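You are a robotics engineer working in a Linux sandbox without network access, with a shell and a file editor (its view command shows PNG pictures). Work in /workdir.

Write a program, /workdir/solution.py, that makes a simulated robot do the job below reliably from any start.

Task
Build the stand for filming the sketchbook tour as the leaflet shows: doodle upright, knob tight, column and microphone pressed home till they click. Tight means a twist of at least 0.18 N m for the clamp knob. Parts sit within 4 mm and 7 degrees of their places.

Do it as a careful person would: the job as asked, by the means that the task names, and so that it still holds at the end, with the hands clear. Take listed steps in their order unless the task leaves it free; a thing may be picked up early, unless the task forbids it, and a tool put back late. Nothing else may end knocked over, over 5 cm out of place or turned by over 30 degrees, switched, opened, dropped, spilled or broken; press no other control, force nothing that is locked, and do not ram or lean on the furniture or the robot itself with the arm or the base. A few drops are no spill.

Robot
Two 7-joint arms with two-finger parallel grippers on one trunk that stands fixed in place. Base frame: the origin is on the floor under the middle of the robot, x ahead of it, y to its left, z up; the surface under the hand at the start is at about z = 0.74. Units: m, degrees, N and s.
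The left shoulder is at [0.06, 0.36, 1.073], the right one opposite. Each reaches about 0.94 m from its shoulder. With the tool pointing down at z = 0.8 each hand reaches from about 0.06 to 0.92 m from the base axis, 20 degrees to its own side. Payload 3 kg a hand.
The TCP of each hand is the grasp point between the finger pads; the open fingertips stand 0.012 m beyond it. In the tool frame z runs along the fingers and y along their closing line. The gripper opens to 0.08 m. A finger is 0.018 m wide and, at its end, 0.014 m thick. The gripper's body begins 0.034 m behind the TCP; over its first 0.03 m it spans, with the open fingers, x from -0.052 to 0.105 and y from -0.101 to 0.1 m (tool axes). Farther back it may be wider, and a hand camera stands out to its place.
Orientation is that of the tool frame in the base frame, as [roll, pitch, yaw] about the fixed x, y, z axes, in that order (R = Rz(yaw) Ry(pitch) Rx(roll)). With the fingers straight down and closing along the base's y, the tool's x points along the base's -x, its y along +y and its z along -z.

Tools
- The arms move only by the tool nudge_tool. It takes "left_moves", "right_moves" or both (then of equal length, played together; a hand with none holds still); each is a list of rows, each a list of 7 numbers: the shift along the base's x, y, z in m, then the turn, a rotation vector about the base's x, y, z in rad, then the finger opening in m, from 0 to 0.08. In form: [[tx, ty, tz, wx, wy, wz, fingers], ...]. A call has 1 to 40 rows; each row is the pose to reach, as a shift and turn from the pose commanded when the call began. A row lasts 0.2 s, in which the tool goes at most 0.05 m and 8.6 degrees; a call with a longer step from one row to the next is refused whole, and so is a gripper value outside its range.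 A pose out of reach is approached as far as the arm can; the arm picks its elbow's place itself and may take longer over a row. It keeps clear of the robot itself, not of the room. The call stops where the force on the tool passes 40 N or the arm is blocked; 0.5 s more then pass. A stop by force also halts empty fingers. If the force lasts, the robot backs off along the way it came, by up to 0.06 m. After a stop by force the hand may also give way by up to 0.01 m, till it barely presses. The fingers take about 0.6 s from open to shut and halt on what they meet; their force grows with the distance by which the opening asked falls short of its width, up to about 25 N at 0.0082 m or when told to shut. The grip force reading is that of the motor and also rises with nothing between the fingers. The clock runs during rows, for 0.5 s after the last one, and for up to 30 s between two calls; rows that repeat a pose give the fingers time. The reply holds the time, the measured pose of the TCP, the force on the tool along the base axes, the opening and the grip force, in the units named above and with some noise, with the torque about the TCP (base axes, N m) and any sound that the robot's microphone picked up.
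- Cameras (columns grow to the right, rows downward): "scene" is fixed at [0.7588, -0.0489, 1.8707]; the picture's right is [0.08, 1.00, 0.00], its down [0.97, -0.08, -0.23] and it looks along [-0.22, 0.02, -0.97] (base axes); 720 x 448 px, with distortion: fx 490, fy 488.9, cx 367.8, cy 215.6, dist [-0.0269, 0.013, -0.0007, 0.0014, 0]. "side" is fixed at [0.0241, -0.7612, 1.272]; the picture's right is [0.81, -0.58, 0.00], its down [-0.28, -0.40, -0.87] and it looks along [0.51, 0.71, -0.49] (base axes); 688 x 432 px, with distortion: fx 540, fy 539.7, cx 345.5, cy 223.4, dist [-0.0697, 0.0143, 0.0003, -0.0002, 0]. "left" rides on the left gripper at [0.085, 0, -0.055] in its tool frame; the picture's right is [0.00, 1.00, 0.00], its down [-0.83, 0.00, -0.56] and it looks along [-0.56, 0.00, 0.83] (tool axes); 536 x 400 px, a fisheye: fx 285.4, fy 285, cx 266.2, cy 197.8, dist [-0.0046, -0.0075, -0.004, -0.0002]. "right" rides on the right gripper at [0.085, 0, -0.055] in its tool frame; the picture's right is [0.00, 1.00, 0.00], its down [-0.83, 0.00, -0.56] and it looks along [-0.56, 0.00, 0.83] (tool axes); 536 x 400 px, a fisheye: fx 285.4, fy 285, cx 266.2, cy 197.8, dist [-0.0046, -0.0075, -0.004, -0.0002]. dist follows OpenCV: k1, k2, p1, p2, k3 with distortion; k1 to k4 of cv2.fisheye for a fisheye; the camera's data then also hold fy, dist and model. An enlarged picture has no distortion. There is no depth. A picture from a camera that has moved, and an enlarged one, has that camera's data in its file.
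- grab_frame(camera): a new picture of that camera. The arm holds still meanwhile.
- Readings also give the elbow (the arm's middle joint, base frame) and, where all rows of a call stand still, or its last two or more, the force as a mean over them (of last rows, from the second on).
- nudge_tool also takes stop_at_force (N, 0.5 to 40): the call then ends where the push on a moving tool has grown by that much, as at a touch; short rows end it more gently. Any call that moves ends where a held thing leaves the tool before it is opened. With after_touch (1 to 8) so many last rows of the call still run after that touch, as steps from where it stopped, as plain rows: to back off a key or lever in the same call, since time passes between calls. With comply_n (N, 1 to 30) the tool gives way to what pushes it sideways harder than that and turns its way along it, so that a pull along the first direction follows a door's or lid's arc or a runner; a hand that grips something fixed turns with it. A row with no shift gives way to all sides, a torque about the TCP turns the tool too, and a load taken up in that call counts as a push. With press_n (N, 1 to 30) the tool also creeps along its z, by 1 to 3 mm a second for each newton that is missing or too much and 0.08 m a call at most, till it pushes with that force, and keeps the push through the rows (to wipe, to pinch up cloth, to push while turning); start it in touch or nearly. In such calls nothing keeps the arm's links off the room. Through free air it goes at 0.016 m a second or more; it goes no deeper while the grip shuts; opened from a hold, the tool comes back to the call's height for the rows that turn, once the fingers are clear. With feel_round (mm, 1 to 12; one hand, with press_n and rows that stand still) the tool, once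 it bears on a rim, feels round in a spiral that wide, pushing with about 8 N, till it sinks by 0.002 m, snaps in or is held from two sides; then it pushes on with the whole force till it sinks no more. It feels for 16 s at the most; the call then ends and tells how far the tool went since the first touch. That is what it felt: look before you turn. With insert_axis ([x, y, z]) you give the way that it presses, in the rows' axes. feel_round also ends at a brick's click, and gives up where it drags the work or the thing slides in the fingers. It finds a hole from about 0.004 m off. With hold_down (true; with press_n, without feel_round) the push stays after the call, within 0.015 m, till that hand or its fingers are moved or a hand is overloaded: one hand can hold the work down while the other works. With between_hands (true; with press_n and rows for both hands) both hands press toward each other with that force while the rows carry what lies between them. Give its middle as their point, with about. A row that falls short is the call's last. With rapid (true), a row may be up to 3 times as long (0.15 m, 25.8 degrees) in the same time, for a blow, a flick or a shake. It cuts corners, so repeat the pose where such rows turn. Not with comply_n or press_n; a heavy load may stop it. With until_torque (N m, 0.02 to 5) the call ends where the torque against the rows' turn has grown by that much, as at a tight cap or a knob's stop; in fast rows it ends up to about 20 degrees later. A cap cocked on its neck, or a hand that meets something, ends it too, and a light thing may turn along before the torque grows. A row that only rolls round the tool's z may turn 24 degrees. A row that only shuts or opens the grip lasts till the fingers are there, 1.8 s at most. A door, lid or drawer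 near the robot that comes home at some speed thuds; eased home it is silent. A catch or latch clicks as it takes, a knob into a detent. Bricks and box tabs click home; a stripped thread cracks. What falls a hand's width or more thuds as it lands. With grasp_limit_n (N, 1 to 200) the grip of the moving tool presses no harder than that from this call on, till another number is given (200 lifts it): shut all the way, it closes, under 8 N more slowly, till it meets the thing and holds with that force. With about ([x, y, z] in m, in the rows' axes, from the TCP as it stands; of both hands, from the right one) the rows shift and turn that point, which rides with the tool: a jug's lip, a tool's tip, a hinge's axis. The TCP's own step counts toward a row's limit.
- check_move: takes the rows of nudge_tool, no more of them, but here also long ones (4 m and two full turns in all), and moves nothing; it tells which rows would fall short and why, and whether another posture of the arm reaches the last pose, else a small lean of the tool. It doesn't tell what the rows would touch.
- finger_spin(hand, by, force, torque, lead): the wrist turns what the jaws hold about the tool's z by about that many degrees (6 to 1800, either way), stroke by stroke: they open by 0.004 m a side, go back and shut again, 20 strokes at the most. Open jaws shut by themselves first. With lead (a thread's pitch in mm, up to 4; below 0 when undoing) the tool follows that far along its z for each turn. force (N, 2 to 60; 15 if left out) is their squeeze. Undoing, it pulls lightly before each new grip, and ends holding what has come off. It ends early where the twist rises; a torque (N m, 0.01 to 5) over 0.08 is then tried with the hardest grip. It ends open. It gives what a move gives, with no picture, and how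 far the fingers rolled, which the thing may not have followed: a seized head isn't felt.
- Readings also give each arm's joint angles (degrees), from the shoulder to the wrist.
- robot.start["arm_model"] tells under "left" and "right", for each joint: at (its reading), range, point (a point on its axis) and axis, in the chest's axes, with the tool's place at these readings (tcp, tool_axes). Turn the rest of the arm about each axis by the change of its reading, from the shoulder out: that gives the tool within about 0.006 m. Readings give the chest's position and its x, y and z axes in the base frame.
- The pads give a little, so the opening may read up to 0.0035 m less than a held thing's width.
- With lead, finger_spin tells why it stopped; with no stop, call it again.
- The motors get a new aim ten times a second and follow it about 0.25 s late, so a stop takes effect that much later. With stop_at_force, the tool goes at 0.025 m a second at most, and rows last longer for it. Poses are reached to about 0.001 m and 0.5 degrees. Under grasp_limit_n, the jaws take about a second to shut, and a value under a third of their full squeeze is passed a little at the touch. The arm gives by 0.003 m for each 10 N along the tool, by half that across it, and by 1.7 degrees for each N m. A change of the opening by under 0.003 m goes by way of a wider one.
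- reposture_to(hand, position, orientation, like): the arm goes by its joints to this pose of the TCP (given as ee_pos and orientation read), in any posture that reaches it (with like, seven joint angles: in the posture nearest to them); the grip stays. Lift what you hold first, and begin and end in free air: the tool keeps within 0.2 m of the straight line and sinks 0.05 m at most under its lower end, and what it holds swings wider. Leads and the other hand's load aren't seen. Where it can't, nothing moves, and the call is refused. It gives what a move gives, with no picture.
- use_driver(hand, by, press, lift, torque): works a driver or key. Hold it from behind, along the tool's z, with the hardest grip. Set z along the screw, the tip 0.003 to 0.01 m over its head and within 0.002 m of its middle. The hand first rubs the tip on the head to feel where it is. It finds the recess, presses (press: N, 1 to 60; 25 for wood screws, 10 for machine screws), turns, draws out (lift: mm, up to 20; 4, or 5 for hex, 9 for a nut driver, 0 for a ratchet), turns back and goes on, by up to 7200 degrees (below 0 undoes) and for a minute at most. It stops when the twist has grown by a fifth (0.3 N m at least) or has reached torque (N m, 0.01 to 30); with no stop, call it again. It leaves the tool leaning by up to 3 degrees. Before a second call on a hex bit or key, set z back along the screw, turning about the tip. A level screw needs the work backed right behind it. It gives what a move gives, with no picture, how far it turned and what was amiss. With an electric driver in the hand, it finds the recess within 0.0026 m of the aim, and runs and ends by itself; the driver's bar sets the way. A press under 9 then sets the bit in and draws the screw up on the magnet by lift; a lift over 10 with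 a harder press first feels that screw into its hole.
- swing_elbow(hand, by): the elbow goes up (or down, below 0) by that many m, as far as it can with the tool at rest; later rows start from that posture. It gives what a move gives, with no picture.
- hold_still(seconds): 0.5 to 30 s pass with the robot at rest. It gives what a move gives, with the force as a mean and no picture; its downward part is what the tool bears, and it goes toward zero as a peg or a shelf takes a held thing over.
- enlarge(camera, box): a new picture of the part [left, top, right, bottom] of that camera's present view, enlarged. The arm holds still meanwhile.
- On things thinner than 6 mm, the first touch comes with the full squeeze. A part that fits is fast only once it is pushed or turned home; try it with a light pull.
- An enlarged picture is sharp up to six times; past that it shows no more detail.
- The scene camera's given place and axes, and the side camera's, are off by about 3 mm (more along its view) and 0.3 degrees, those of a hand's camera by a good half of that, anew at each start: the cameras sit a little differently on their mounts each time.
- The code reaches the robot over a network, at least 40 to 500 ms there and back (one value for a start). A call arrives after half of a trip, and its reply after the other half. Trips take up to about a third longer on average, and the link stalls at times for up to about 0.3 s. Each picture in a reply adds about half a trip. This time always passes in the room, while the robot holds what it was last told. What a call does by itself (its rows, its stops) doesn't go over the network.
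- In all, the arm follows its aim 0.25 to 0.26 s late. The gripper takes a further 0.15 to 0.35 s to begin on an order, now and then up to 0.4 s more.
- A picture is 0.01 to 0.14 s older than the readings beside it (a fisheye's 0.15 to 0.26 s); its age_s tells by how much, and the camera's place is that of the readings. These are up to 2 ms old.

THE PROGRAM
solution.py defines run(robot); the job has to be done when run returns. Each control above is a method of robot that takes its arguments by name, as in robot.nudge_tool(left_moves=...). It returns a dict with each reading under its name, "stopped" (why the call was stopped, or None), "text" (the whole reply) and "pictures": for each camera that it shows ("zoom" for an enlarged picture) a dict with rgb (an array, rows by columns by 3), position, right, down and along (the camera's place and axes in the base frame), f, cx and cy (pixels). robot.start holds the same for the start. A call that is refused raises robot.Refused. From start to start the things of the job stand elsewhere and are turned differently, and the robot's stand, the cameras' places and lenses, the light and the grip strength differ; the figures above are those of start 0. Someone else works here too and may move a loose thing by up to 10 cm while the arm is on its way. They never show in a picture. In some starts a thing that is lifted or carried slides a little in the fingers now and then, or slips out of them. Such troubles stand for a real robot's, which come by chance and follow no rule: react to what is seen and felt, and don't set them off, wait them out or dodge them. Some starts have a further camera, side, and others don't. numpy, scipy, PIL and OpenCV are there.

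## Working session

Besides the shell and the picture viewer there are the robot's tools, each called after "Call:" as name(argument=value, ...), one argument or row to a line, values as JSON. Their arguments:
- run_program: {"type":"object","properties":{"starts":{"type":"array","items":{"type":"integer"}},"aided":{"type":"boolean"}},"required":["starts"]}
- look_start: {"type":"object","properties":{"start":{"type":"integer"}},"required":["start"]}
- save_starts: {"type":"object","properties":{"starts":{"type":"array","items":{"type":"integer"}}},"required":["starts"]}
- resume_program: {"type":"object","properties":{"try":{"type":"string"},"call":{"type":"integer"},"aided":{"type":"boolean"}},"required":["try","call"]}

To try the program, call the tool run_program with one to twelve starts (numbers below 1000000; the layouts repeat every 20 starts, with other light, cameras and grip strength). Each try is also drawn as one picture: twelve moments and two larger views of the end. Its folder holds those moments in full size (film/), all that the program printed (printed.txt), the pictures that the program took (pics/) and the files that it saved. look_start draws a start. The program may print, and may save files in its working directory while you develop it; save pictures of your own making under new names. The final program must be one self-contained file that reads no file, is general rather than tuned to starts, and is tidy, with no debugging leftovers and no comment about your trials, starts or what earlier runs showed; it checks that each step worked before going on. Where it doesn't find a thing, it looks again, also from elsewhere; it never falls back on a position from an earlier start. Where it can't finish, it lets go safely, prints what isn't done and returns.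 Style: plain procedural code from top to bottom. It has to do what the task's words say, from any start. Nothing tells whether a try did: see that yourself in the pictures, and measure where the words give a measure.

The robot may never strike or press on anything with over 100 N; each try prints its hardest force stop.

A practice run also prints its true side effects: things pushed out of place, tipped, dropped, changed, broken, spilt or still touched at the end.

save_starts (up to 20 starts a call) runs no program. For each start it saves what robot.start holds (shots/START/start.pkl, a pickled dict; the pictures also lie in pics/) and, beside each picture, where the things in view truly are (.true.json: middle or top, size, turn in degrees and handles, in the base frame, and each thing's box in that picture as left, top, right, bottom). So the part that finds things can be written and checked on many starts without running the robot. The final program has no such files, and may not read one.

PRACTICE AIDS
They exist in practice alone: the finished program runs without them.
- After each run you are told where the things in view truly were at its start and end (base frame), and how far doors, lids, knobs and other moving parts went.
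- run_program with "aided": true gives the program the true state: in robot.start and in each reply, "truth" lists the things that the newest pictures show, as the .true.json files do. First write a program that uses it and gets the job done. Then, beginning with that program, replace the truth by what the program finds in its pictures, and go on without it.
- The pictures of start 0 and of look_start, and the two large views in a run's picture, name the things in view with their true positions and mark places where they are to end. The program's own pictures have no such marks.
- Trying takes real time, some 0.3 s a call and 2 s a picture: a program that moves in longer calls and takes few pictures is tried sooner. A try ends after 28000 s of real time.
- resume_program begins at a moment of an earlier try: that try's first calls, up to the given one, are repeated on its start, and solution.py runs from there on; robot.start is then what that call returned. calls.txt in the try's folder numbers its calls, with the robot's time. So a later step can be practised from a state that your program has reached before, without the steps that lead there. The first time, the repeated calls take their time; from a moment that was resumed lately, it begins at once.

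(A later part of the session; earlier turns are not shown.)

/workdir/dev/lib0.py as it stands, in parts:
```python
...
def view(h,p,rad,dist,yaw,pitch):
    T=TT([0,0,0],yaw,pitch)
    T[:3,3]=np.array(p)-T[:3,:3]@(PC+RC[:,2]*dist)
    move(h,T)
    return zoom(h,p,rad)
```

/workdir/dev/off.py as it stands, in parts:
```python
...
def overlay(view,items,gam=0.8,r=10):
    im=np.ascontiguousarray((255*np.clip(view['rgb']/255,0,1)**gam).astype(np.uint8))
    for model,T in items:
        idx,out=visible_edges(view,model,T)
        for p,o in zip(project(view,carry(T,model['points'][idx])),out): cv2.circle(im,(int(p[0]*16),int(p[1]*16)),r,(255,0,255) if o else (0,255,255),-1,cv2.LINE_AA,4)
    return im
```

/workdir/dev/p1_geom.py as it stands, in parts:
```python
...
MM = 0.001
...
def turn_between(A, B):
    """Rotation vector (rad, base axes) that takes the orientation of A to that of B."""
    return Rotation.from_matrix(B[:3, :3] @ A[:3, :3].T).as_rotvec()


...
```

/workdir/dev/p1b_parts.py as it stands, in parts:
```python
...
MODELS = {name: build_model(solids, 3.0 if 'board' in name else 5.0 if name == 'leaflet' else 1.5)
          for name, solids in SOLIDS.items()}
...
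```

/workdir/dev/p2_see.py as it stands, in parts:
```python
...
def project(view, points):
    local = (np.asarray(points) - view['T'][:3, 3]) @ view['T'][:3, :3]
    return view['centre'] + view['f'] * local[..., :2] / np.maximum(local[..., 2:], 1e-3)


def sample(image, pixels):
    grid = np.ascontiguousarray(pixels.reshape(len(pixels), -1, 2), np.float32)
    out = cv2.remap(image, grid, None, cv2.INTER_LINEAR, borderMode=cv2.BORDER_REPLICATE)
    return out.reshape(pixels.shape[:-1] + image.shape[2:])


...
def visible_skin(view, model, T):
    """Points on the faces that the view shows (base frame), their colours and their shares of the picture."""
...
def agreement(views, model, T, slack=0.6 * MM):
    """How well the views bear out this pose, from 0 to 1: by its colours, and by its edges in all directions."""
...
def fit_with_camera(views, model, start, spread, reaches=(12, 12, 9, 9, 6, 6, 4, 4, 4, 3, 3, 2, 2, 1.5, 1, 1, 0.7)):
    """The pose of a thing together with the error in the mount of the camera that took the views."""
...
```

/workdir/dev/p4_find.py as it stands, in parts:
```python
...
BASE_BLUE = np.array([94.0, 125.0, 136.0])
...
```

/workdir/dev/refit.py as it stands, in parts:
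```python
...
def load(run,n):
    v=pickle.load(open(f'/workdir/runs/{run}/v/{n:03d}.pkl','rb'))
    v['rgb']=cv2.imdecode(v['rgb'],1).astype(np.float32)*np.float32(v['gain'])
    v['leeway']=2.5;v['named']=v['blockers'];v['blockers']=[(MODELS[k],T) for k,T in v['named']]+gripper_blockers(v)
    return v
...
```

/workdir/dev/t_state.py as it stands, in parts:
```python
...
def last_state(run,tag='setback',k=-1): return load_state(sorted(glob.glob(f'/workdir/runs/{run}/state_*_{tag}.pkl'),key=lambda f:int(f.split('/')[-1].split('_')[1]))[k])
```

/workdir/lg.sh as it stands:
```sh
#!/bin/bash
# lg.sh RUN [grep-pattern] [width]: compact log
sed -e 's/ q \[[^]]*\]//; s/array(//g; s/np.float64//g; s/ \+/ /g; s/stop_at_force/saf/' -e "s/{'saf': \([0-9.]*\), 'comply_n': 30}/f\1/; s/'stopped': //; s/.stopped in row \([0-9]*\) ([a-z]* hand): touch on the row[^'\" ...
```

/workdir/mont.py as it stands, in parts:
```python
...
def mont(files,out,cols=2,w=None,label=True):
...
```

Call:
run_program(
  starts=[59,68,69,71,72,73,74,75],
  aided=true,
)

```text
start 59: the program ran to its end; ended at 914 s after 410 calls; force stops 0; side effects: none; picture: runs/026_start59/film.png
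truly, at the start (base frame, m): long spacer middle [0.347, -0.092, 0.77], turned 99.0 degrees; ring light middle [0.451, 0.212, 0.757], turned 164.0 degrees; short spacer middle [0.344, -0.159, 0.758], turned 39.0 degrees; camera arm middle [0.656, -0.429, 0.755], turned 94.0 degrees; small camera middle [0.497, 0.062, 0.764], turned 47.0 degrees; battery pack middle [0.63, 0.169, 0.753], turned 112.0 degrees; book rest middle [0.508, -0.374, 0.756], turned -58.0 degrees; open doodle book middle [0.369, -0.466, 0.758], turned -96.0 degrees; square column middle [0.568, 0.173, 0.763], turned -144.0 degrees; clamp knob middle [0.288, -0.485, 0.749], turned -165.0 degrees; microphone middle [0.418, -0.363, 0.767], turned 111.0 degrees; filming stand base middle [0.51, -0.1, 0.762], turned -90.0 degrees; stand parts board middle [0.458, 0.168, 0.749], turned -91.0 degrees; filming stand leaflet middle [0.755, -0.112, 0.873], turned -86.0 degrees; stand parts board middle [0.476, -0.406, 0.747], turned -96.0 degrees
truly, at the end (base frame, m): long spacer middle [0.58, -0.1, 0.818], turned 90.0 degrees; ring light middle [0.511, -0.099, 0.859], turned -90.0 degrees; short spacer middle [0.58, -0.1, 0.888], turned 90.0 degrees; camera arm middle [0.525, -0.1, 0.916], turned -90.0 degrees; small camera middle [0.481, -0.099, 0.917], turned -91.0 degrees; battery pack middle [0.566, -0.162, 0.766], turned 90.0 degrees; book rest middle [0.481, -0.099, 0.766], turned -90.0 degrees; open doodle book middle [0.481, -0.099, 0.776], turned -90.0 degrees; square column middle [0.58, -0.1, 0.847], turned -90.0 degrees; clamp knob middle [0.58, -0.1, 0.936], turned -133.0 degrees; microphone middle [0.532, -0.1, 0.936], turned 147.0 degrees
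Setback: the arm slipped out of the fingers
The stand is built.

start 68: the program ran to its end; ended at 942 s after 422 calls; force stops 0; side effects: none; picture: runs/026_start68/film.png
truly, at the start (base frame, m): long spacer middle [0.339, -0.386, 0.77], turned -171.0 degrees; ring light middle [0.429, 0.361, 0.757], turned -64.0 degrees; short spacer middle [0.454, -0.39, 0.758], turned 131.0 degrees; camera arm middle [0.551, -0.205, 0.757], turned -17.0 degrees; small camera middle [0.341, -0.043, 0.758], turned 158.0 degrees; battery pack middle [0.352, 0.042, 0.75], turned 164.0 degrees; book rest middle [0.383, -0.174, 0.756], turned 69.0 degrees; open doodle book middle [0.36, -0.295, 0.758], turned -90.0 degrees; square column middle [0.55, 0.308, 0.763], turned -110.0 degrees; clamp knob middle [0.741, -0.22, 0.749], turned -30.0 degrees; microphone middle [0.583, -0.341, 0.767], turned -95.0 degrees; filming stand leaflet middle [0.732, 0.04, 0.873], turned -89.0 degrees; filming stand base middle [0.51, 0.05, 0.762], turned -90.0 degrees; stand parts board middle [0.46, -0.225, 0.747], turned -90.0 degrees; yellow t-shirt middle [0.661, -0.528, 0.777], its own corners (two of the hem, then the upper outer ends) [[0.58, -0.484, 0.742], [0.748, -0.459, 0.752], [0.726, -0.514, 0.741], [0.626, -0.529, 0.741]], the middle of its top edge [0.748, -0.589, 0.746], 19% lying open; stand parts board middle [0.44, 0.301, 0.749], turned -90.0 degrees
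truly, at the end (base frame, m): long spacer middle [0.58, 0.05, 0.818], turned -90.0 degrees; ring light middle [0.511, 0.05, 0.859], turned -90.0 degrees; short spacer middle [0.58, 0.049, 0.888], turned 180.0 degrees; camera arm middle [0.525, 0.05, 0.916], turned -90.0 degrees; small camera middle [0.481, 0.05, 0.917], turned -90.0 degrees; battery pack middle [0.566, -0.012, 0.766], turned -90.0 degrees; book rest middle [0.481, 0.05, 0.766], turned 90.0 degrees; open doodle book middle [0.481, 0.05, 0.776], turned -90.0 degrees; square column middle [0.58, 0.05, 0.847], turned -90.0 degrees; clamp knob middle [0.58, 0.05, 0.936], turned 131.0 degrees; microphone middle [0.533, 0.05, 0.936], turned -85.0 degrees
The stand is built.

start 69: the program ran to its end; ended at 943 s after 413 calls; force stops 0; side effects: none; picture: runs/026_start69/film.png
truly, at the start (base frame, m): long spacer middle [0.485, -0.187, 0.776], turned 88.0 degrees; ring light middle [0.577, 0.275, 0.757], turned -91.0 degrees; short spacer middle [0.544, -0.219, 0.763], turned 49.0 degrees; camera arm middle [0.727, -0.322, 0.757], turned -94.0 degrees; small camera middle [0.504, 0.029, 0.758], turned -46.0 degrees; battery pack middle [0.48, 0.173, 0.759], turned -109.0 degrees; book rest middle [0.607, -0.258, 0.756], turned -91.0 degrees; open doodle book middle [0.511, -0.367, 0.758], turned -91.0 degrees; square column middle [0.722, 0.22, 0.763], turned -86.0 degrees; clamp knob middle [0.493, -0.084, 0.749], turned -166.0 degrees; microphone middle [0.437, -0.222, 0.761], turned -140.0 degrees; stand parts board middle [0.612, 0.216, 0.749], turned -91.0 degrees; filming stand base middle [0.66, -0.05, 0.762], turned -90.0 degrees; stand parts board middle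 [0.612, -0.298, 0.747], turned -91.0 degrees; filming stand leaflet middle [0.944, 0.023, 0.873], turned -82.0 degrees
truly, at the end (base frame, m): long spacer middle [0.73, -0.049, 0.818], turned -90.0 degrees; ring light middle [0.661, -0.05, 0.859], turned -90.0 degrees; short spacer middle [0.73, -0.05, 0.888], turned 90.0 degrees; camera arm middle [0.675, -0.05, 0.916], turned -90.0 degrees; small camera middle [0.631, -0.049, 0.917], turned -90.0 degrees; battery pack middle [0.716, -0.111, 0.766], turned 90.0 degrees; book rest middle [0.63, -0.049, 0.766], turned -90.0 degrees; open doodle book middle [0.63, -0.049, 0.776], turned -90.0 degrees; square column middle [0.73, -0.05, 0.847], turned -90.0 degrees; clamp knob middle [0.73, -0.05, 0.936], turned 176.0 degrees; microphone middle [0.682, -0.05, 0.936], turned -144.0 degrees
Setback: the battery slipped out of the fingers
Setback: the rest is not where it was
The stand is built.

start 71: the program ran to its end; ended at 872 s after 371 calls; force stops 0; side effects: none; picture: runs/026_start71/film.png
truly, at the start (base frame, m): long spacer middle [0.423, -0.199, 0.77], turned -102.0 degrees; ring light middle [0.503, 0.208, 0.757], turned -91.0 degrees; short spacer middle [0.593, -0.58, 0.758], turned -72.0 degrees; camera arm middle [0.696, -0.342, 0.757], turned 88.0 degrees; small camera middle [0.555, 0.079, 0.765], turned -91.0 degrees; battery pack middle [0.743, 0.09, 0.75], turned -44.0 degrees; book rest middle [0.564, -0.322, 0.756], turned 94.0 degrees; open doodle book middle [0.46, -0.445, 0.758], turned -90.0 degrees; square column middle [0.649, 0.154, 0.763], turned -118.0 degrees; clamp knob middle [0.807, -0.455, 0.749], turned 160.0 degrees; microphone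 middle [0.762, -0.195, 0.761], turned -117.0 degrees; stand parts board middle [0.56, -0.375, 0.747], turned -90.0 degrees; stand parts board middle [0.539, 0.149, 0.749], turned -91.0 degrees; filming stand base middle [0.61, -0.1, 0.762], turned -90.0 degrees; filming stand leaflet middle [0.89, -0.1, 0.873], turned -90.0 degrees; yellow t-shirt middle [0.761, -0.678, 0.777], its own corners (two of the hem, then the upper outer ends) [[0.68, -0.634, 0.742], [0.848, -0.609, 0.752], [0.826, -0.664, 0.741], [0.726, -0.679, 0.741]], the middle of its top edge [0.848, -0.739, 0.746], 19% lying open
truly, at the end (base frame, m): long spacer middle [0.68, -0.099, 0.818], turned -91.0 degrees; ring light middle [0.612, -0.099, 0.859], turned -91.0 degrees; short spacer middle [0.681, -0.1, 0.887], turned -1.0 degrees; camera arm middle [0.625, -0.099, 0.916], turned -91.0 degrees; small camera middle [0.581, -0.099, 0.917], turned -91.0 degrees; battery pack middle [0.666, -0.162, 0.766], turned -90.0 degrees; book rest middle [0.58, -0.1, 0.766], turned 90.0 degrees; open doodle book middle [0.58, -0.1, 0.776], turned -91.0 degrees; square column middle [0.68, -0.1, 0.847], turned -90.0 degrees; clamp knob middle [0.68, -0.1, 0.936], turned 126.0 degrees; microphone middle [0.633, -0.099, 0.936], turned -59.0 degrees
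The stand is built.

start 72: the program ran to its end; ended at 132 s after 99 calls; force stops 0; side effects: none; picture: runs/026_start72/film.png
truly, at the start (base frame, m): long spacer middle [0.678, -0.404, 0.77], turned -151.0 degrees; ring light middle [0.503, 0.386, 0.757], turned -79.0 degrees; short spacer middle [0.473, -0.015, 0.758], turned 77.0 degrees; camera arm middle [0.747, -0.191, 0.757], turned -142.0 degrees; small camera middle [0.548, 0.202, 0.764], turned -30.0 degrees; battery pack middle [0.802, 0.327, 0.75], turned -10.0 degrees; book rest middle [0.603, -0.165, 0.756], turned -89.0 degrees; open doodle book middle [0.51, -0.277, 0.758], turned -89.0 degrees; square column middle [0.719, 0.313, 0.763], turned -84.0 degrees; clamp knob middle [0.516, -0.189, 0.755], turned 82.0 degrees; microphone middle [0.815, -0.327, 0.761], turned 59.0 degrees; stand parts board middle [0.609, -0.205, 0.747], turned -89.0 degrees; filming stand base middle [0.66, 0.05, 0.762], turned -90.0 degrees; stand parts board middle [0.609, 0.313, 0.749], turned -93.0 degrees; filming stand leaflet middle [0.934, 0.051, 0.873], turned -89.0 degrees
truly, at the end (base frame, m): long spacer middle [0.678, -0.404, 0.77], turned -151.0 degrees; ring light middle [0.503, 0.386, 0.757], turned -79.0 degrees; short spacer middle [0.473, -0.015, 0.758], turned 77.0 degrees; camera arm middle [0.747, -0.191, 0.757], turned -142.0 degrees; small camera middle [0.548, 0.202, 0.764], turned -30.0 degrees; battery pack middle [0.802, 0.327, 0.75], turned -10.0 degrees; book rest middle [0.603, -0.165, 0.756], turned -89.0 degrees; open doodle book middle [0.51, -0.277, 0.758], turned -89.0 degrees; square column middle [0.719, 0.313, 0.763], turned -84.0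 degrees; clamp knob middle [0.516, -0.189, 0.755], turned 82.0 degrees; microphone middle [0.815, -0.327, 0.761], turned 59.0 degrees; filming stand base middle [0.66, 0.05, 0.762], turned -90.0 degrees; stand parts board middle [0.609, 0.313, 0.749], turned -93.0 degrees; filming stand leaflet middle [0.934, 0.051, 0.873], turned -89.0 degrees; stand parts board middle [0.609, -0.205, 0.747], turned -89.0 degrees
Setback: the left camera does not make out the base
Setback: the left camera does not make out the base
Setback: the left camera does not make out the base
CAPPED

start 73: the program ran to its end; ended at 863 s after 362 calls; force stops 0; side effects: none; picture: runs/026_start73/film.png
truly, at the start (base frame, m): long spacer middle [0.441, 0.068, 0.77], turned -30.0 degrees; ring light middle [0.499, 0.411, 0.757], turned -90.0 degrees; short spacer middle [0.543, -0.381, 0.758], turned -7.0 degrees; camera arm middle [0.733, -0.13, 0.751], turned 169.0 degrees; small camera middle [0.823, 0.42, 0.758], turned 33.0 degrees; battery pack middle [0.484, 0.263, 0.761], turned -55.0 degrees; book rest middle [0.718, -0.286, 0.75], turned 78.0 degrees; open doodle book middle [0.436, -0.221, 0.758], turned -91.0 degrees; square column middle [0.645, 0.36, 0.763], turned -102.0 degrees; clamp knob middle [0.518, -0.17, 0.755], turned -37.0 degrees; microphone middle [0.603, -0.065, 0.767], turned 69.0 degrees; stand parts board middle [0.535, 0.353, 0.749], turned -90.0 degrees; stand parts board middle [0.537, -0.153, 0.747], turned -91.0 degrees; filming stand base middle [0.61, 0.1, 0.762], turned -90.0 degrees; yellow t-shirt middle [0.761, -0.478, 0.777], its own corners (two of the hem, then the upper outer ends) [[0.68, -0.434, 0.742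], [0.848, -0.409, 0.752], [0.826, -0.464, 0.741], [0.726, -0.479, 0.741]], the middle of its top edge [0.848, -0.539, 0.746], 19% lying open
truly, at the end (base frame, m): long spacer middle [0.68, 0.1, 0.818], turned 1.0 degrees; ring light middle [0.611, 0.099, 0.859], turned -90.0 degrees; short spacer middle [0.68, 0.1, 0.887], turned 90.0 degrees; camera arm middle [0.625, 0.099, 0.916], turned -90.0 degrees; small camera middle [0.581, 0.099, 0.917], turned 90.0 degrees; battery pack middle [0.666, 0.038, 0.766], turned -90.0 degrees; book rest middle [0.58, 0.1, 0.766], turned 90.0 degrees; open doodle book middle [0.581, 0.1, 0.776], turned -90.0 degrees; square column middle [0.68, 0.1, 0.847], turned -89.0 degrees; clamp knob middle [0.68, 0.1, 0.936], turned -74.0 degrees; microphone middle [0.632, 0.099, 0.936], turned 84.0 degrees
The stand is built.

start 74: the program ran to its end; ended at 884 s after 365 calls; force stops 0; side effects: none; picture: runs/026_start74/film.png
truly, at the start (base frame, m): long spacer middle [0.34, -0.354, 0.77], turned 115.0 degrees; ring light middle [0.489, 0.282, 0.757], turned -87.0 degrees; short spacer middle [0.364, -0.156, 0.758], turned 119.0 degrees; camera arm middle [0.589, -0.349, 0.757], turned -179.0 degrees; small camera middle [0.344, 0.235, 0.758], turned -96.0 degrees; battery pack middle [0.408, 0.133, 0.76], turned 77.0 degrees; book rest middle [0.506, -0.309, 0.756], turned -91.0 degrees; open doodle book middle [0.41, -0.396, 0.758], turned -90.0 degrees; square column middle [0.638, 0.237, 0.763], turned -81.0 degrees; clamp knob middle [0.76, -0.368, 0.749], turned -34.0 degrees; microphone middle [0.702, -0.273, 0.761], turned 139.0 degrees; stand parts board middle [0.528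, 0.226, 0.749], turned -87.0 degrees; stand parts board middle [0.51, -0.325, 0.747], turned -90.0 degrees; filming stand base middle [0.56, -0.05, 0.762], turned -90.0 degrees; filming stand leaflet middle [0.844, 0.047, 0.873], turned -98.0 degrees; yellow t-shirt middle [0.711, -0.629, 0.777], its own corners (two of the hem, then the upper outer ends) [[0.63, -0.584, 0.742], [0.798, -0.56, 0.752], [0.776, -0.614, 0.741], [0.676, -0.63, 0.741]], the middle of its top edge [0.798, -0.689, 0.746], 19% lying open
truly, at the end (base frame, m): long spacer middle [0.63, -0.05, 0.818], turned 180.0 degrees; ring light middle [0.562, -0.05, 0.859], turned -90.0 degrees; short spacer middle [0.63, -0.05, 0.888], turned 180.0 degrees; camera arm middle [0.575, -0.05, 0.916], turned -90.0 degrees; small camera middle [0.531, -0.05, 0.917], turned -90.0 degrees; battery pack middle [0.616, -0.112, 0.766], turned -90.0 degrees; book rest middle [0.53, -0.05, 0.766], turned -90.0 degrees; open doodle book middle [0.53, -0.05, 0.776], turned -90.0 degrees; square column middle [0.63, -0.05, 0.847], turned -90.0 degrees; clamp knob middle [0.63, -0.05, 0.936], turned -63.0 degrees; microphone middle [0.583, -0.05, 0.936], turned 171.0 degrees
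The stand is built.

start 75: the program ran to its end; ended at 828 s after 363 calls; force stops 0; side effects: none; picture: runs/026_start75/film.png
truly, at the start (base frame, m): long spacer middle [0.519, -0.07, 0.776], turned 107.0 degrees; ring light middle [0.529, 0.422, 0.757], turned -92.0 degrees; short spacer middle [0.579, -0.337, 0.758], turned 40.0 degrees; camera arm middle [0.644, -0.218, 0.757], turned -118.0 degrees; small camera middle [0.452, 0.158, 0.758], turned -134.0 degrees; battery pack middle [0.467, 0.332, 0.76], turned -55.0 degrees; book rest middle [0.417, 0.039, 0.75], turned -94.0 degrees; open doodle book middle [0.46, -0.245, 0.758], turned -90.0 degrees; square column middle [0.674, 0.367, 0.763], turned -93.0 degrees; clamp knob middle [0.521, -0.234, 0.755], turned 115.0 degrees; microphone middle [0.858, -0.149, 0.761], turned 162.0 degrees; filming stand base middle [0.61, 0.1, 0.762], turned -90.0 degrees; stand parts board middle [0.564, 0.363, 0.749], turned -92.0 degrees; stand parts board middle [0.56, -0.175, 0.747], turned -90.0 degrees; filming stand leaflet middle [0.857, 0.206, 0.873], turned -93.0 degrees; yellow t-shirt middle [0.761, -0.478, 0.777], its own corners (two of the hem, then the upper outer ends) [[0.68, -0.434, 0.742], [0.848, -0.409, 0.752], [0.826, -0.464, 0.741], [0.726, -0.479, 0.741]], the middle of its top edge [0.848, -0.539, 0.746], 19% lying open
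truly, at the end (base frame, m): long spacer middle [0.68, 0.1, 0.818], turned -180.0 degrees; ring light middle [0.611, 0.101, 0.859], turned -90.0 degrees; short spacer middle [0.68, 0.1, 0.888], turned 90.0 degrees; camera arm middle [0.625, 0.1, 0.916], turned -90.0 degrees; small camera middle [0.581, 0.1, 0.917], turned -90.0 degrees; battery pack middle [0.666, 0.039, 0.766], turned -90.0 degrees; book rest middle [0.58, 0.1, 0.766], turned -90.0 degrees; open doodle book middle [0.58, 0.101, 0.776], turned -90.0 degrees; square column middle [0.68, 0.1, 0.847], turned -90.0 degrees; clamp knob middle [0.68, 0.1, 0.936], turned 127.0 degrees; microphone middle [0.633, 0.1, 0.936], turned -162.0 degrees
The stand is built.
```

```bash
cd /workdir; ./lg.sh 026_start72 . 200 | head -16; ls runs/026_start72/v | head -20; cat > /tmp/cal.py <<'E'
exec(open('/workdir/dev/t_state.py').read())
run=sys.argv[1];job=last_state(run,'setback',0)
ns=[int(n) for n in sys.argv[2:]]
views=[load(run,n) for n in ns];model,base=MODELS['base'],job.where['base']
print(base[:3,3])
skin, colours, _ = visible_skin(views[0], model, base)
gain = BASE_BLUE / np.median(sample(views[0]['rgb'], project(views[0], skin[colours == 'blue'])), axis=0);print(gain)
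views = [dict(view, rgb=view['rgb'] * np.float32(gain), slopes={}) for view in views]
T, mount = fit_with_camera(views, model, base, (20, 20, 10, 0.01, 0.01, 5))
print(T[:3,3]/MM,mount[:3,3]/MM,np.degrees(turn_between(np.eye(4),mount)))
V=[dict(view, T=view['T'] @ mount) for view in views]
print([round(agreement([v], model, T),2) for v in V])
mont([overlay(v,[(model,T)]) for v in V],'/tmp/m.png',2,800)
E
```

```text
 #1 t1.6 l 5 [500. 150.9 1099.1 0.1 0. 0.] F [-1.0, -0.1, -0.2] o 0.0803 
 #3 t5.8 l 16 [271.4 620.4 1102.7 30.1 -0.1 0.1] F [0.3, -0.3, 0.6] o 0.0803 
 #4 t7.5 r 5 [430.9 -250. 1099.4 0. 0. -0.] F [0.2, 0.1, 0.5] o 0.0801 
 #6 t11.0 r 13 [270.4 -621.8 1100.8 -30.1 -0.1 0.1] F [1.0, 0.0, 0.4] o 0.0801 
sight base scene [('0.74', [0.654, 0.066, 0.762], 1.0), ('0.28', [0.654, 0.071, 0.762], 1.0)]
sight leaflet scene [('0.66', [0.909, 0.066, 0.872], 1.0), ('0.63', [0.91, 0.066, 0.872], 1.0)]
 #17 t24.6 l 20 [676.9 80.8 908.7 29.9 -15.1 25.9] F [0.2, 0.1, -0.8] o 0.0803 
 #20 t27.9 l 10 [648.3 47.6 912.5 65.1 -10.8 5.1] F [-0.3, 0.9, -0.6] o 0.0803 
 #23 t31.8 l 13 [592.4 66.4 900.6 -0.2 -0.1 -5.] F [0.3, 0.6, 0.6] o 0.0803 
 #26 t35.5 l 12 [642.4 86.6 911.5 -59.7 8.5 4.9] F [-0.1, -0.1, -0.7] o 0.0803 
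SETBACK the left camera does not make out the base
 #28 t38.8 l 7 [592.5 87.2 1099. -59.7 8.5 4.9] F [-0.5, 0.0, 0.4] o 0.0803 
 #30 t43.3 l 18 [270.1 621.5 1101.7 30.1 -0.2 -0.1] F [-0.1, 0.7, -0.2] o 0.0803 
sight base scene [('0.74', [0.654, 0.066, 0.762], 1.0), ('0.27', [0.654, 0.071, 0.762], 1.0)]
sight leaflet scene [('0.65', [0.909, 0.066, 0.872], 1.0), ('0.63', [0.91, 0.066, 0.872], 1.0)]
 #41 t57.0 l 20 [679.8 79.8 912.2 29.7 -14.8 26.2] F [-0.4, -0.3, -0.3] o 0.0803 
015_scene.jpg
015_scene.pkl
018.pkl
021.pkl
024.pkl
027.pkl
039_scene.jpg
039_scene.pkl
042.pkl
045.pkl
048.pkl
051.pkl
063_scene.jpg
063_scene.pkl
066.pkl
069.pkl
072.pkl
075.pkl
087_scene.jpg
087_scene.pkl
```

```bash
cd /workdir; ls; wc -l dev/*.py solution.py; cat /tmp/cal.py
```

```text
__pycache__
dev
ed.py
lg.sh
mk.sh
mont.py
pics
runs
shots
solution.py
start0
truth.py
    36 dev/col.py
   111 dev/dbg.py
    30 dev/dims.py
    11 dev/e1.py
    38 dev/e2.py
    28 dev/e3.py
    28 dev/e4.py
    28 dev/e5.py
    25 dev/e6.py
    36 dev/fitbase.py
    67 dev/fitdims.py
    36 dev/lib0.py
    21 dev/o2.py
    16 dev/off.py
    28 dev/ortho.py
   179 dev/p1_geom.py
   113 dev/p1b_parts.py
   395 dev/p2_see.py
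   400 dev/p3_robot.py
   441 dev/p4_find.py
   329 dev/p5_plan.py
   454 dev/p6_job.py
    59 dev/refit.py
    18 dev/t_cal.py
    33 dev/t_drop.py
    19 dev/t_grip.py
    28 dev/t_plan.py
    20 dev/t_search.py
    23 dev/t_state.py
    10 dev/vw.py
  2422 solution.py
  5482 total
exec(open('/workdir/dev/t_state.py').read())
run=sys.argv[1];job=last_state(run,'setback',0)
ns=[int(n) for n in sys.argv[2:]]
views=[load(run,n) for n in ns];model,base=MODELS['base'],job.where['base']
print(base[:3,3])
skin, colours, _ = visible_skin(views[0], model, base)
gain = BASE_BLUE / np.median(sample(views[0]['rgb'], project(views[0], skin[colours == 'blue'])), axis=0);print(gain)
views = [dict(view, rgb=view['rgb'] * np.float32(gain), slopes={}) for view in views]
T, mount = fit_with_camera(views, model, base, (20, 20, 10, 0.01, 0.01, 5))
print(T[:3,3]/MM,mount[:3,3]/MM,np.degrees(turn_between(np.eye(4),mount)))
V=[dict(view, T=view['T'] @ mount) for view in views]
print([round(agreement([v], model, T),2) for v in V])
mont([overlay(v,[(model,T)]) for v in V],'/tmp/m.png',2,800)
```

```bash
cd /workdir; cat dev/p4_find.py
```

```text
# ---------------------------------------------------------------- finding things

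CAMERA = pose((0.085, 0, -0.055)) @ pose(turn=(0, -34.16, 0)) @ pose(turn=(0, 0, 90))
BASE_BLUE = np.array([94.0, 125.0, 136.0])
TABLE_AREA = (0.24, -0.72), (0.98, 0.56)
PARTS = ['battery', 'rest', 'book', 'column', 'long spacer', 'ring light', 'short spacer', 'arm', 'knob',
         'microphone', 'camera']
FELT_TOP = 28.3 * MM    # the TCP over the table when the fingertips touch the base
SURE = 0.35
FINE = (3, 2, 1.5, 1, 0.7, 0.5, 0.5)
RAISED = {'book': 8 * MM, 'column': 4 * MM}
DULL = ('rest', 'ring light', 'arm', 'column', 'long spacer')


def middle_of(name, T):
    return carry(T, MODELS[name]['middle'])


def lowest(name, T):
    return carry(T, MODELS[name]['faces'])[..., 2].min()


def laid_flat(name, T):
    """T turned about the part's middle until its most upright axis is quite upright."""
    axis = T[:3, np.argmax(abs(T[2, :3]))]
    return nudged(T, np.concatenate([np.zeros(3), np.cross(axis * np.sign(axis[2]), UP)]), middle_of(name, T))


def outline_points(name, T, margin=0.0):
    points = carry(T, MODELS[name]['shell'][::20])
    return points + margin * unit(points - points.mean(0))


def level_at(job, points):
    """Height of the surface under some points."""
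    level = np.full(np.shape(points)[:-1], job.table)
    for name, top in [('left board', 6), ('right board', 6), ('base', 14.3)]:
        if name in job.where:
            inside = (abs(carry(inverse(job.where[name]), points)[..., :2]) < MODELS[name]['half'][:2]).all(-1)
            level = np.where(inside, job.table + top * MM, level)
    return level


def sunk(job, name, T):
    """How far the lowest points of a part are under the surface there."""
    points = carry(T, MODELS[name]['shell'])
    feet = points[points[:, 2] < points[:, 2].min() + 2 * MM]
    return np.median(level_at(job, feet) - feet[:, 2])


def blockers(job):
    found = [(MODELS[name], T) for name, T in job.where.items() if 'board' not in name]
    if job.held:
        found.append((MODELS[job.held.name], tool(job, job.held.hand) @ job.held.grip))
    return found


def hand_view(job, hand, points):
    """An enlarged picture of some points from a hand's camera."""
    lens = job.robot.start['pictures'][hand]
    height, width = lens['rgb'].shape[:2]
    local = carry(inverse(tool(job, hand) @ CAMERA), points)
    angle = np.minimum(np.arctan2(np.linalg.norm(local[:, :2], axis=1), local[:, 2]), 0.8)
    pixels = [lens['cx'], lens['cy']] + lens['f'] * angle[:, None] * unit(local[:, :2])
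    half = np.clip(np.ptp(pixels, axis=0).max() / 2 + 14, 50, 170)
    middle = np.clip((pixels.min(0) + pixels.max(0)) / 2, half, [width - 1 - half, height - 1 - half])
    picture = call(job, 'enlarge', camera=hand, box=[int(n) for n in (*(middle - half), *(middle + half))])
    view = make_view(picture['pictures']['zoom'], hand, job.gain[hand])
    view['T'] = view['T'] @ job.mount[hand]
    view['blockers'] = blockers(job) + [(gripper_model(job.readings[hand + '_opening']), tool(job, hand))]
    return view


def hidden_share(job, hand, T):
    """How much of the table an arm at a tool pose hides from the scene camera."""
    eye = np.array(job.robot.start['pictures']['scene']['position'])
    joints = joint_frames(job.arms[hand], posture(job, hand, T)[0])[0]
    chain = [joints[1], joints[3], joints[5], backed(T, 0.2)[:3, 3], T[:3, 3]]
    balls = np.concatenate([np.linspace(a, b, 6) for a, b in zip(chain, chain[1:])]) - eye
    rays = unit([(x, y, job.table) for x in np.arange(0.3, 0.8, 0.04) for y in np.arange(-0.6, 0.5, 0.04)] - eye)
    return (np.linalg.norm(np.cross(rays[:, None], balls), axis=2) < 0.08).any(1).mean()


def scene_view(job):
    """The whole picture of the scene camera, put together from enlarged parts, with both hands out of the way."""
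    for hand in HANDS:
        park(job, hand)
    for hand in HANDS:
        raised = tool_pose((0.4, 0.3 * HANDS[hand], 1.33), 0)
        if hidden_share(job, hand, raised) < hidden_share(job, hand, parking(hand)) - 0.03:
            travel(job, hand, raised)
    height, width = job.robot.start['pictures']['scene']['rgb'].shape[:2]
    tiles = []
    for row in range(3):
        for column in range(3):
            left, top = column * (width - 12) // 3, row * (height - 8) // 3
            box = [left, top, left + (width - 12) // 3 + 12, top + (height - 8) // 3 + 8]
            tiles.append(call(job, 'enlarge', camera='scene', box=box)['pictures']['zoom'])
    picture = stitch(tiles)
    view = make_view(picture, 'scene', table_gain(make_view(picture, 'scene'), job.table))
    view['T'] = view['T'] @ job.mount['scene']
    view['blockers'] = [(MODELS[name], job.where[name]) for name in job.fitted[1:]]
    return view


def aim(point, reach, yaw, pitch):
    """The tool pose whose camera looks at a point from so far; at pitch -34 it looks straight down."""
    T = pose(turn=(0, 0, yaw)) @ pose(turn=(0, -pitch, 0)) @ DOWN
    return shifted(T, point - carry(T @ CAMERA, (0, 0, reach)))


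def in_sight_of(T, points, things):
    """Whether nothing stands between the camera at a tool pose and some points."""
    middle = points.mean(0)
    way = (T @ CAMERA)[:3, 3] - middle
    out = (things - middle) @ unit(way)
    near = things[(out > np.linalg.norm(points - middle, axis=1).max()) & (out < np.linalg.norm(way))] - middle
    return np.linalg.norm(np.cross(near, unit(way)), axis=1).min(initial=1) > 10 * MM


def view_from(job, hand, poses, points):
    """A view of some points from the first of the tool poses that is clear and in reach, or None."""
    things = obstacles(job)
    clear = (T for T in poses
             if hand_gap(job, T, WIDE, things) > 20 * MM and in_sight_of(T, points, things) and arm_fits(job, hand, T, things))
    for T in islice(clear, 2):
        job.opening[hand] = WIDE
        with suppress(NoWay):
            travel(job, hand, T)
            return hand_view(job, hand, points)
    return None


def views_round(job, hand, points, reach, sides):
    """Views of some points from several sides (yaw, pitch), as far as the arm gets there."""
    side, middle = HANDS[hand], (points.min(0) + points.max(0)) / 2
    for yaw, pitch in sides:
        poses = [aim(middle, reach + further, side * yaw * share, pitch + more)
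                 for more in (0, 10, -12, 20, -25) for share in (1, 0.6) for further in (0, 0.04, 0.1)]
        view = view_from(job, hand, poses, points)
        if view:
            yield view


def touch_base(job, hand):
    """The base's pose at the height that the fingertips find on its top."""
    base = job.where['base']
    touching = tool_pose(carry(base, FELT_TOP * UP), -45 * HANDS[hand])
    job.opening[hand] = 0.02
    travel(job, hand, backed(touching, 0.025))
    touched = feel(job, hand, backed(touching, -0.01), 3, MM)
    error = tool(job, hand)[2, 3] - touching[2, 3]
    feel(job, hand, backed(touching, 0.025), 12)
    if not touched or abs(error) > 8 * MM:
        raise Setback('the %s hand does not feel the base where it is seen' % hand)
    return shifted(base, error * UP)


def calibrate(job, hand):
    """Learns from views of the base, and from a touch on it, how a hand's camera sits on its mount and how it tints."""
    model, base = MODELS['base'], job.where['base']
    views = list(views_round(job, hand, outline_points('base', base), 0.24, [(30, -30), (65, -12), (0, 5), (-60, -10)]))
    if len(views) > 2:
        skin, colours, _ = visible_skin(views[0], model, base)
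        gain = BASE_BLUE / np.median(sample(views[0]['rgb'], project(views[0], skin[colours == 'blue'])), axis=0)
        views = [dict(view, rgb=view['rgb'] * np.float32(gain), slopes={}) for view in views]
        T, mount = fit_with_camera(views, model, base, (20, 20, 10, 0.01, 0.01, 5))
        scores = [agreement([dict(view, T=view['T'] @ mount)], model, T) for view in views]
        if min(scores) > SURE and np.mean(scores) > 0.55:
            job.where['base'] = T
            T, mount = fit_with_camera(views, model, touch_base(job, hand), (20, 20, 0.01, 0.01, 0.01, 5))
            job.where['base'], job.table = T, T[2, 3]
            job.mount[hand], job.gain[hand] = job.mount[hand] @ mount, job.gain[hand] * gain
            return
    raise Setback('the %s camera does not make out the base' % hand)


def blanked(job, view, name):
    """The view with the known things painted out that might be taken for a part."""
    rgb = view['rgb'].copy()
    for other, T in job.where.items():
        if other != name and 'board' not in other and (name in DULL or other == 'leaflet' and name in PARTS):
            faces = MODELS[other]['faces']
            faces = carry(T, faces[faces[..., 2].max(1) > 15 * MM] if other == 'base' else faces)
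            for quad in project(view, faces[carry(inverse(view['T']), faces)[..., 2].max(1) > 0.02]):
                cv2.fillConvexPoly(rgb, np.int32(quad), (0, 0, 255))
    return dict(view, rgb=rgb, slopes={}, blockers=[])


def find_clutter(job, view):
    """Points round any large coloured heap, such as a cloth, that belongs to no known thing."""
    rgb, shown, grid = floor_plan(view, (0.2, -0.95), (1.1, 0.7), job.table + 0.03, 5 * MM)
    heap = np.uint8(shown & (likeness(tones(rgb) * [1, 1, 0] + [0, 0, 4.5], 'yellow') > 0.2))
    heap = cv2.morphologyEx(cv2.morphologyEx(heap, cv2.MORPH_CLOSE, np.ones((3, 3))), cv2.MORPH_OPEN, np.ones((9, 9)))
    depth = cv2.distanceTransform(heap, cv2.DIST_L2, 3) * 5 * MM
    job.clutter = grid[depth > 0] + np.minimum(2.5 * depth[depth > 0], 0.085)[:, None] * UP


def find_table(job, view):
    """The edges (outward normal, offset) of the table top: round the large patches of its colour, the boards and the base."""
    rgb, shown, grid = floor_plan(view, (0.2, -0.9), (0.95, 0.7), job.table, 5 * MM)
    bare = np.uint8(shown & (abs(tones(rgb) - tones(TABLE_COLOUR)) < (0.025, 0.04, 0.45)).all(-1))
    _, patches, sizes, _ = cv2.connectedComponentsWithStats(cv2.morphologyEx(bare, cv2.MORPH_OPEN, np.ones((7, 7))))
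    large = 1 + np.flatnonzero(sizes[1:, 4] > max(400, 0.2 * sizes[1:, 4].max(initial=0)))
    feet = [carry(T, MODELS[name]['shell']) for name, T in job.where.items() if name == 'base' or 'board' in name]
    return ConvexHull(np.concatenate(feet + [grid[np.isin(patches, large)]])[:, :2]).equations


def spot(job, view, name, area=TABLE_AREA, least=0.2, fallen=False):
    """Looks for a thing in the scene camera's view and notes where it seems to be. Tells how well it was seen."""
    raised = 0 if fallen else RAISED.get(name, 0)
    level = job.table + (3 * MM + raised if name in PARTS else 0)
    for score, T in sightings(blanked(job, view, name), name, ways_to_lie(name, fallen), *area, level, 7)[:1]:
        if score > least:
            ray = middle_of(name, T) - view['T'][:3, 3]
            rise = (level_at(job, middle_of(name, T)) + raised if name in PARTS else job.table) - lowest(name, T)
            job.where[name] = shifted(T if name in PARTS else levelled(T), ray * rise / ray[2])
            return score
    return 0


def spot_base_from_above(job):
    """Looks for the base with the hands' cameras, from high over the near side of the table."""
    for hand, pitch in product(HANDS, (-28, -12)):
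        middle = np.array([0.57, 0.05 * HANDS[hand], job.table])
        view = view_from(job, hand, [aim(middle, 0.45, 0, pitch)], middle + 0.28 * AROUND * [1, 1, 0])
        if view and spot(job, view, 'base', (middle[:2] - 0.2, middle[:2] + 0.2), 0.8 * SURE):
            return
    raise Setback('the base is not to be seen')


def survey(job):
    """Finds the base, calibrates the cameras on it, and finds everything else in the scene camera's picture."""
    view = scene_view(job)
    seen = job.where['base'] if spot(job, view, 'base', least=SURE) else None
    if seen is None:
        spot_base_from_above(job)
    x, y = job.where['base'][:2, 3]
    areas = {'leaflet': ((x + 0.17, y - 0.3), (x + 0.45, y + 0.3)),
             'left board': ((x - 0.2, y + 0.2), (x + 0.2, y + 0.45)),
             'right board': ((x - 0.2, y - 0.45), (x + 0.2, y - 0.2))}
    find_clutter(job, view)
    spot(job, view, 'leaflet', areas['leaflet'], 0)
    for hand in HANDS:
        calibrate(job, hand)
    if seen is not None:
        seen = fit([cropped(view, 'base', seen)], MODELS['base'], seen, (20, 20, 1, 0.02, 0.02, 1), (3, 3, 2, 2, 1.5, 1.5))
        correction = inverse(view['T']) @ job.where['base'] @ inverse(seen) @ view['T']
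        job.mount['scene'], view['T'] = job.mount['scene'] @ correction, view['T'] @ correction
    for name, area in areas.items():
        spot(job, view, name, area, 0)
    unsure = [name for name in [name for name in PARTS if name not in DULL] + list(DULL) if spot(job, view, name) < 0.46]
    for name in unsure:
        find_again(job, name)
    job.table_top = find_table(job, view)


def move_stand(job, T):
    """Notes that the base, with all that is on it, stands in another pose."""
    change = T @ inverse(job.where['base'])
    for name in job.fitted:
        job.where[name] = change @ job.where[name]


def measure_stand(job, hand):
    """Measures where the base stands, from two sides."""
    base = job.where['base']
    views = list(views_round(job, hand, outline_points('base', base), 0.24, [(45, -15), (-45, -15)]))
    if views:
        score, T = best_fit(views, 'base', [base], (8, 8, 0.1, 0.02, 0.02, 4))
        if score > SURE + 0.1:
            return move_stand(job, T)
    raise Setback('the base is not where it was')


def take_stock(job):
    """Looks from above for things that are no longer where they were."""
    view = scene_view(job)
    find_clutter(job, view)
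    base = job.where['base']
    score = agreement([cropped(view, 'base', base)], MODELS['base'], base, 1.5 * MM)
    if score < 0.4 and spot(job, view, 'base', (base[:2, 3] - 0.13, base[:2, 3] + 0.13), score + 0.1):
        found, job.where['base'] = job.where['base'], base
        move_stand(job, found)
        measure_stand(job, nearer_hand(found[:3, 3]))
    for name in PARTS:
        if name not in job.fitted:
            score = 0
            if name in job.where:
                T = job.where[name]
                score = best_fit([cropped(view, name, T)], name, [T], (2, 2, 1, 1, 1, 2), (2, 1.5))[0]
            if score < SURE:
                spot(job, view, name, least=max(0.2, score + 0.15), fallen=True)


def best_fit(views, name, starts, spread, reaches=(8, 6, 5, 4, 3, 2, 1.5, 1, 0.7, 0.5), axes=np.eye(3)):
    """Score and pose of the best fit from several starts."""
    if name == 'knob':
        starts = [start @ pose(turn=(0, 0, yaw)) for start in starts for yaw in (0, 13, -13)]
    fits = [fit(views, MODELS[name], start, spread, reaches, axes) for start in starts]
    return max(((agreement(views, MODELS[name], T), T) for T in fits), key=lambda entry: entry[0])


def jostled(name, T, steps, axes=np.eye(3)):
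    """T after each of some shifts and turns (three mm, three degrees) along and about the axes."""
    about = middle_of(name, T)
    return [nudged(T, np.concatenate([axes @ step[:3] * MM, axes @ np.radians(step[3:])]), about) for step in steps]


def doodle_upright(views, T):
    """The book's pose, or that half a turn on: the one with the blue sky toward +x and the sand toward -x."""
    sky = np.array([(x, y, 6.5) for x in np.linspace(12, 19, 6) for y in np.linspace(-26, 26, 20)]) * MM
    blueness = 0
    for view in views:
        tone = [tones(sample(view['rgb'], project(view, carry(T, sky * [side, 1, 1])))) for side in (1, -1)]
        blueness += np.median(tone[0][:, 1] - tone[0][:, 0]) - np.median(tone[1][:, 1] - tone[1][:, 0])
    return T if blueness > 0 else T @ pose(turn=(0, 0, 180))


def accept(job, views, name, T):
    """Notes a part's pose if it is possible, enough of it is in sight and every view bears it out. Tells whether it is so."""
    model = MODELS[name]
    in_sight = max(unblocked(view, model, T, model['skin'][::5]).mean() for view in views)
    if in_sight < 0.12 or sunk(job, name, T) > 7.5 * MM or min(agreement([view], model, T) for view in views) < SURE:
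        return False
    job.where[name] = doodle_upright(views, T) if name == 'book' else T
    return True


def recognise(job, views, name):
    """Fits a part that lies about where it is thought to be, flat if the views allow. Tells whether it is there.

    One view alone says little about tilt."""
    T, single = job.where[name], len(views) == 1
    level, loose = (10, 10, 3, 0.5, 0.5, 20), (10, 10, 5, 8, 8, 20)
    heights = [(0, 0, dz, 0, 0, 0) for dz in (0, -4, 5, 11)]
    tilts = [(0, 0, 6, a, b, 0) for a, b in [(14, 0), (-14, 0), (0, 14), (0, -14)]]
    score, best = best_fit(views, name, jostled(name, laid_flat(name, T), heights), level)
    trials = [(0.78, jostled(name, T, heights), level if single else loose),
              (SURE + 0.05 if single else 0.55, [start for T in (T, best) for start in jostled(name, T, tilts, T[:3, :3])], loose)]
    for enough, starts, spread in trials:
        if score < enough:
            tilted_score, tilted = best_fit(views, name, starts, spread)
            if tilted_score > score + 0.04 and lowest(name, tilted) > job.table - 4 * MM:
                score, best = tilted_score, tilted
    return accept(job, views, name, best)


def nearer_hand(place):
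    return 'left' if place[1] > 0 else 'right'


def look_round(job, name, place):
    """Searches for a part round a place with a hand's camera. Tells whether it was found."""
    place = np.array([*place[:2], level_at(job, place)])
    first = None
    for hand in sorted(HANDS, key=lambda hand: -HANDS[hand] * place[1]):
        for view in views_round(job, hand, place + 0.13 * AROUND * [1, 1, 0], 0.2, [(0, -25), (-60, 0), (60, 0)]):
            if first is None:
                first = view
                found = sightings(blanked(job, view, name), name, ways_to_lie(name, True),
                                  place[:2] - 0.11, place[:2] + 0.11, place[2], 8)
                starts = [start for score, T in found if score > 0.2
                          for start in jostled(name, T, [(0, 0, dz, 0, 0, 0) for dz in (0, 9)])]
                if not starts:
                    return False
            else:
                fits = [best_fit([first, view], name, [start], (10, 10, 8, 12, 12, 20)) for start in starts]
                if any(accept(job, [first, view], name, T) for _, T in sorted(fits, key=unlikeliness)[:3]):
                    return True
        if first is not None and view is not first:
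            break
    return False


def look_closer(job, name):
    """Measures a part from two sides. Tells whether it is about where it is thought to be."""
    hand, points = nearer_hand(middle_of(name, job.where[name])), outline_points(name, job.where[name], 20 * MM)
    views = list(islice(views_round(job, hand, points, 0.17, [(-50, 0), (50, 0), (0, -25), (-100, 0)]), 2))
    return len(views) > 1 and recognise(job, views, name)


def find_again(job, name):
    """Searches for a part where it seems to be, where it was lost, and then all over the table. Tells whether it was found."""
    places = [job.last_seen[name]] if name in job.last_seen else []
    if name in job.where:
        places.insert(0, middle_of(name, job.where[name]))
        if look_closer(job, name):
            return True
    grid = [np.array([x, y, job.table]) for x in (0.38, 0.56, 0.74) for y in np.arange(-0.62, 0.5, 0.18)]
    first = places[-1] if places else job.where['base'][:3, 3]
    for place in places + sorted(grid, key=lambda place: np.linalg.norm(place[:2] - first[:2])):
        if look_round(job, name, place):
            return True
    job.lost.append(name)
    job.where.pop(name, None)
    return False


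def refresh_neighbours(job, view, name):
    """Refits the things round a part, so that the fingers can be kept off them."""
    middle = middle_of(name, job.where[name])
    for other, T in job.where.items():
        near = np.linalg.norm(outline_points(other, T) - middle, axis=1).min() < MODELS[name]['radius'] + 0.05
        if near and other != name and other not in job.fitted:
            spread = (4, 4, 0.1, 0.05, 0.05, 2) if other not in PARTS else (4, 4, 3, 2, 2, 8)
            score, found = best_fit([view], other, [T], spread)
            if score > SURE and alike(other, found, T, 20 * MM, 15):
                job.where[other] = found


def measure_grip(job, spread):
    """A view of the held part, and the score and pose of a fit that stays close to how it is thought to sit."""
    held = job.held
    now = tool(job, held.hand)
    view = hand_view(job, held.hand, outline_points(held.name, now @ held.grip, 6 * MM))
    return view, *best_fit([view], held.name, [now @ held.grip], spread, FINE, now[:3, :3])


def check_grip(job):
    """Measures how the held part sits in the fingers. Tells whether it was made out.

    One view says little about depth, so a slide has to fit clearly better to be believed, and a wide turn better still."""
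    held = job.held
    now = tool(job, held.hand)
    view, score, found = measure_grip(job, (0.3, 0.5, 0.3, 0.3, 1, 0.3))
    fall = np.degrees(np.arctan2(-now[2, 0], -now[2, 2]))
    hanging, merit = now @ pose(turn=(0, fall, 0)), score
    for doubt, slides, spread in [(0.04, [(0, 0), (0, 5)], (0.3, 0.5, 4, 0.4, 5, 0.4)),
                                  (0.13, [(0, 0), (6, 0), (-6, 0), (0, 10)], (3, 0.5, 3, 3, 5, 3))]:
        for (x, z), turn in product(slides, (0, 12, -12)) if merit < 0.77 - doubt else ():
            start = hanging @ pose((x * MM, 0, z * MM), (0, turn - fall, 0)) @ held.grip
            slid_score, slid = best_fit([view], held.name, [start], spread, axes=hanging[:3, :3])
            slid_merit = slid_score - doubt - min(0.2, (degrees_between(slid, now @ held.grip) / 40) ** 2)
            if slid_merit > merit:
                merit, score, found = slid_merit, slid_score, slid
    if score > SURE:
        held.grip = inverse(now) @ found
    return score > SURE
```

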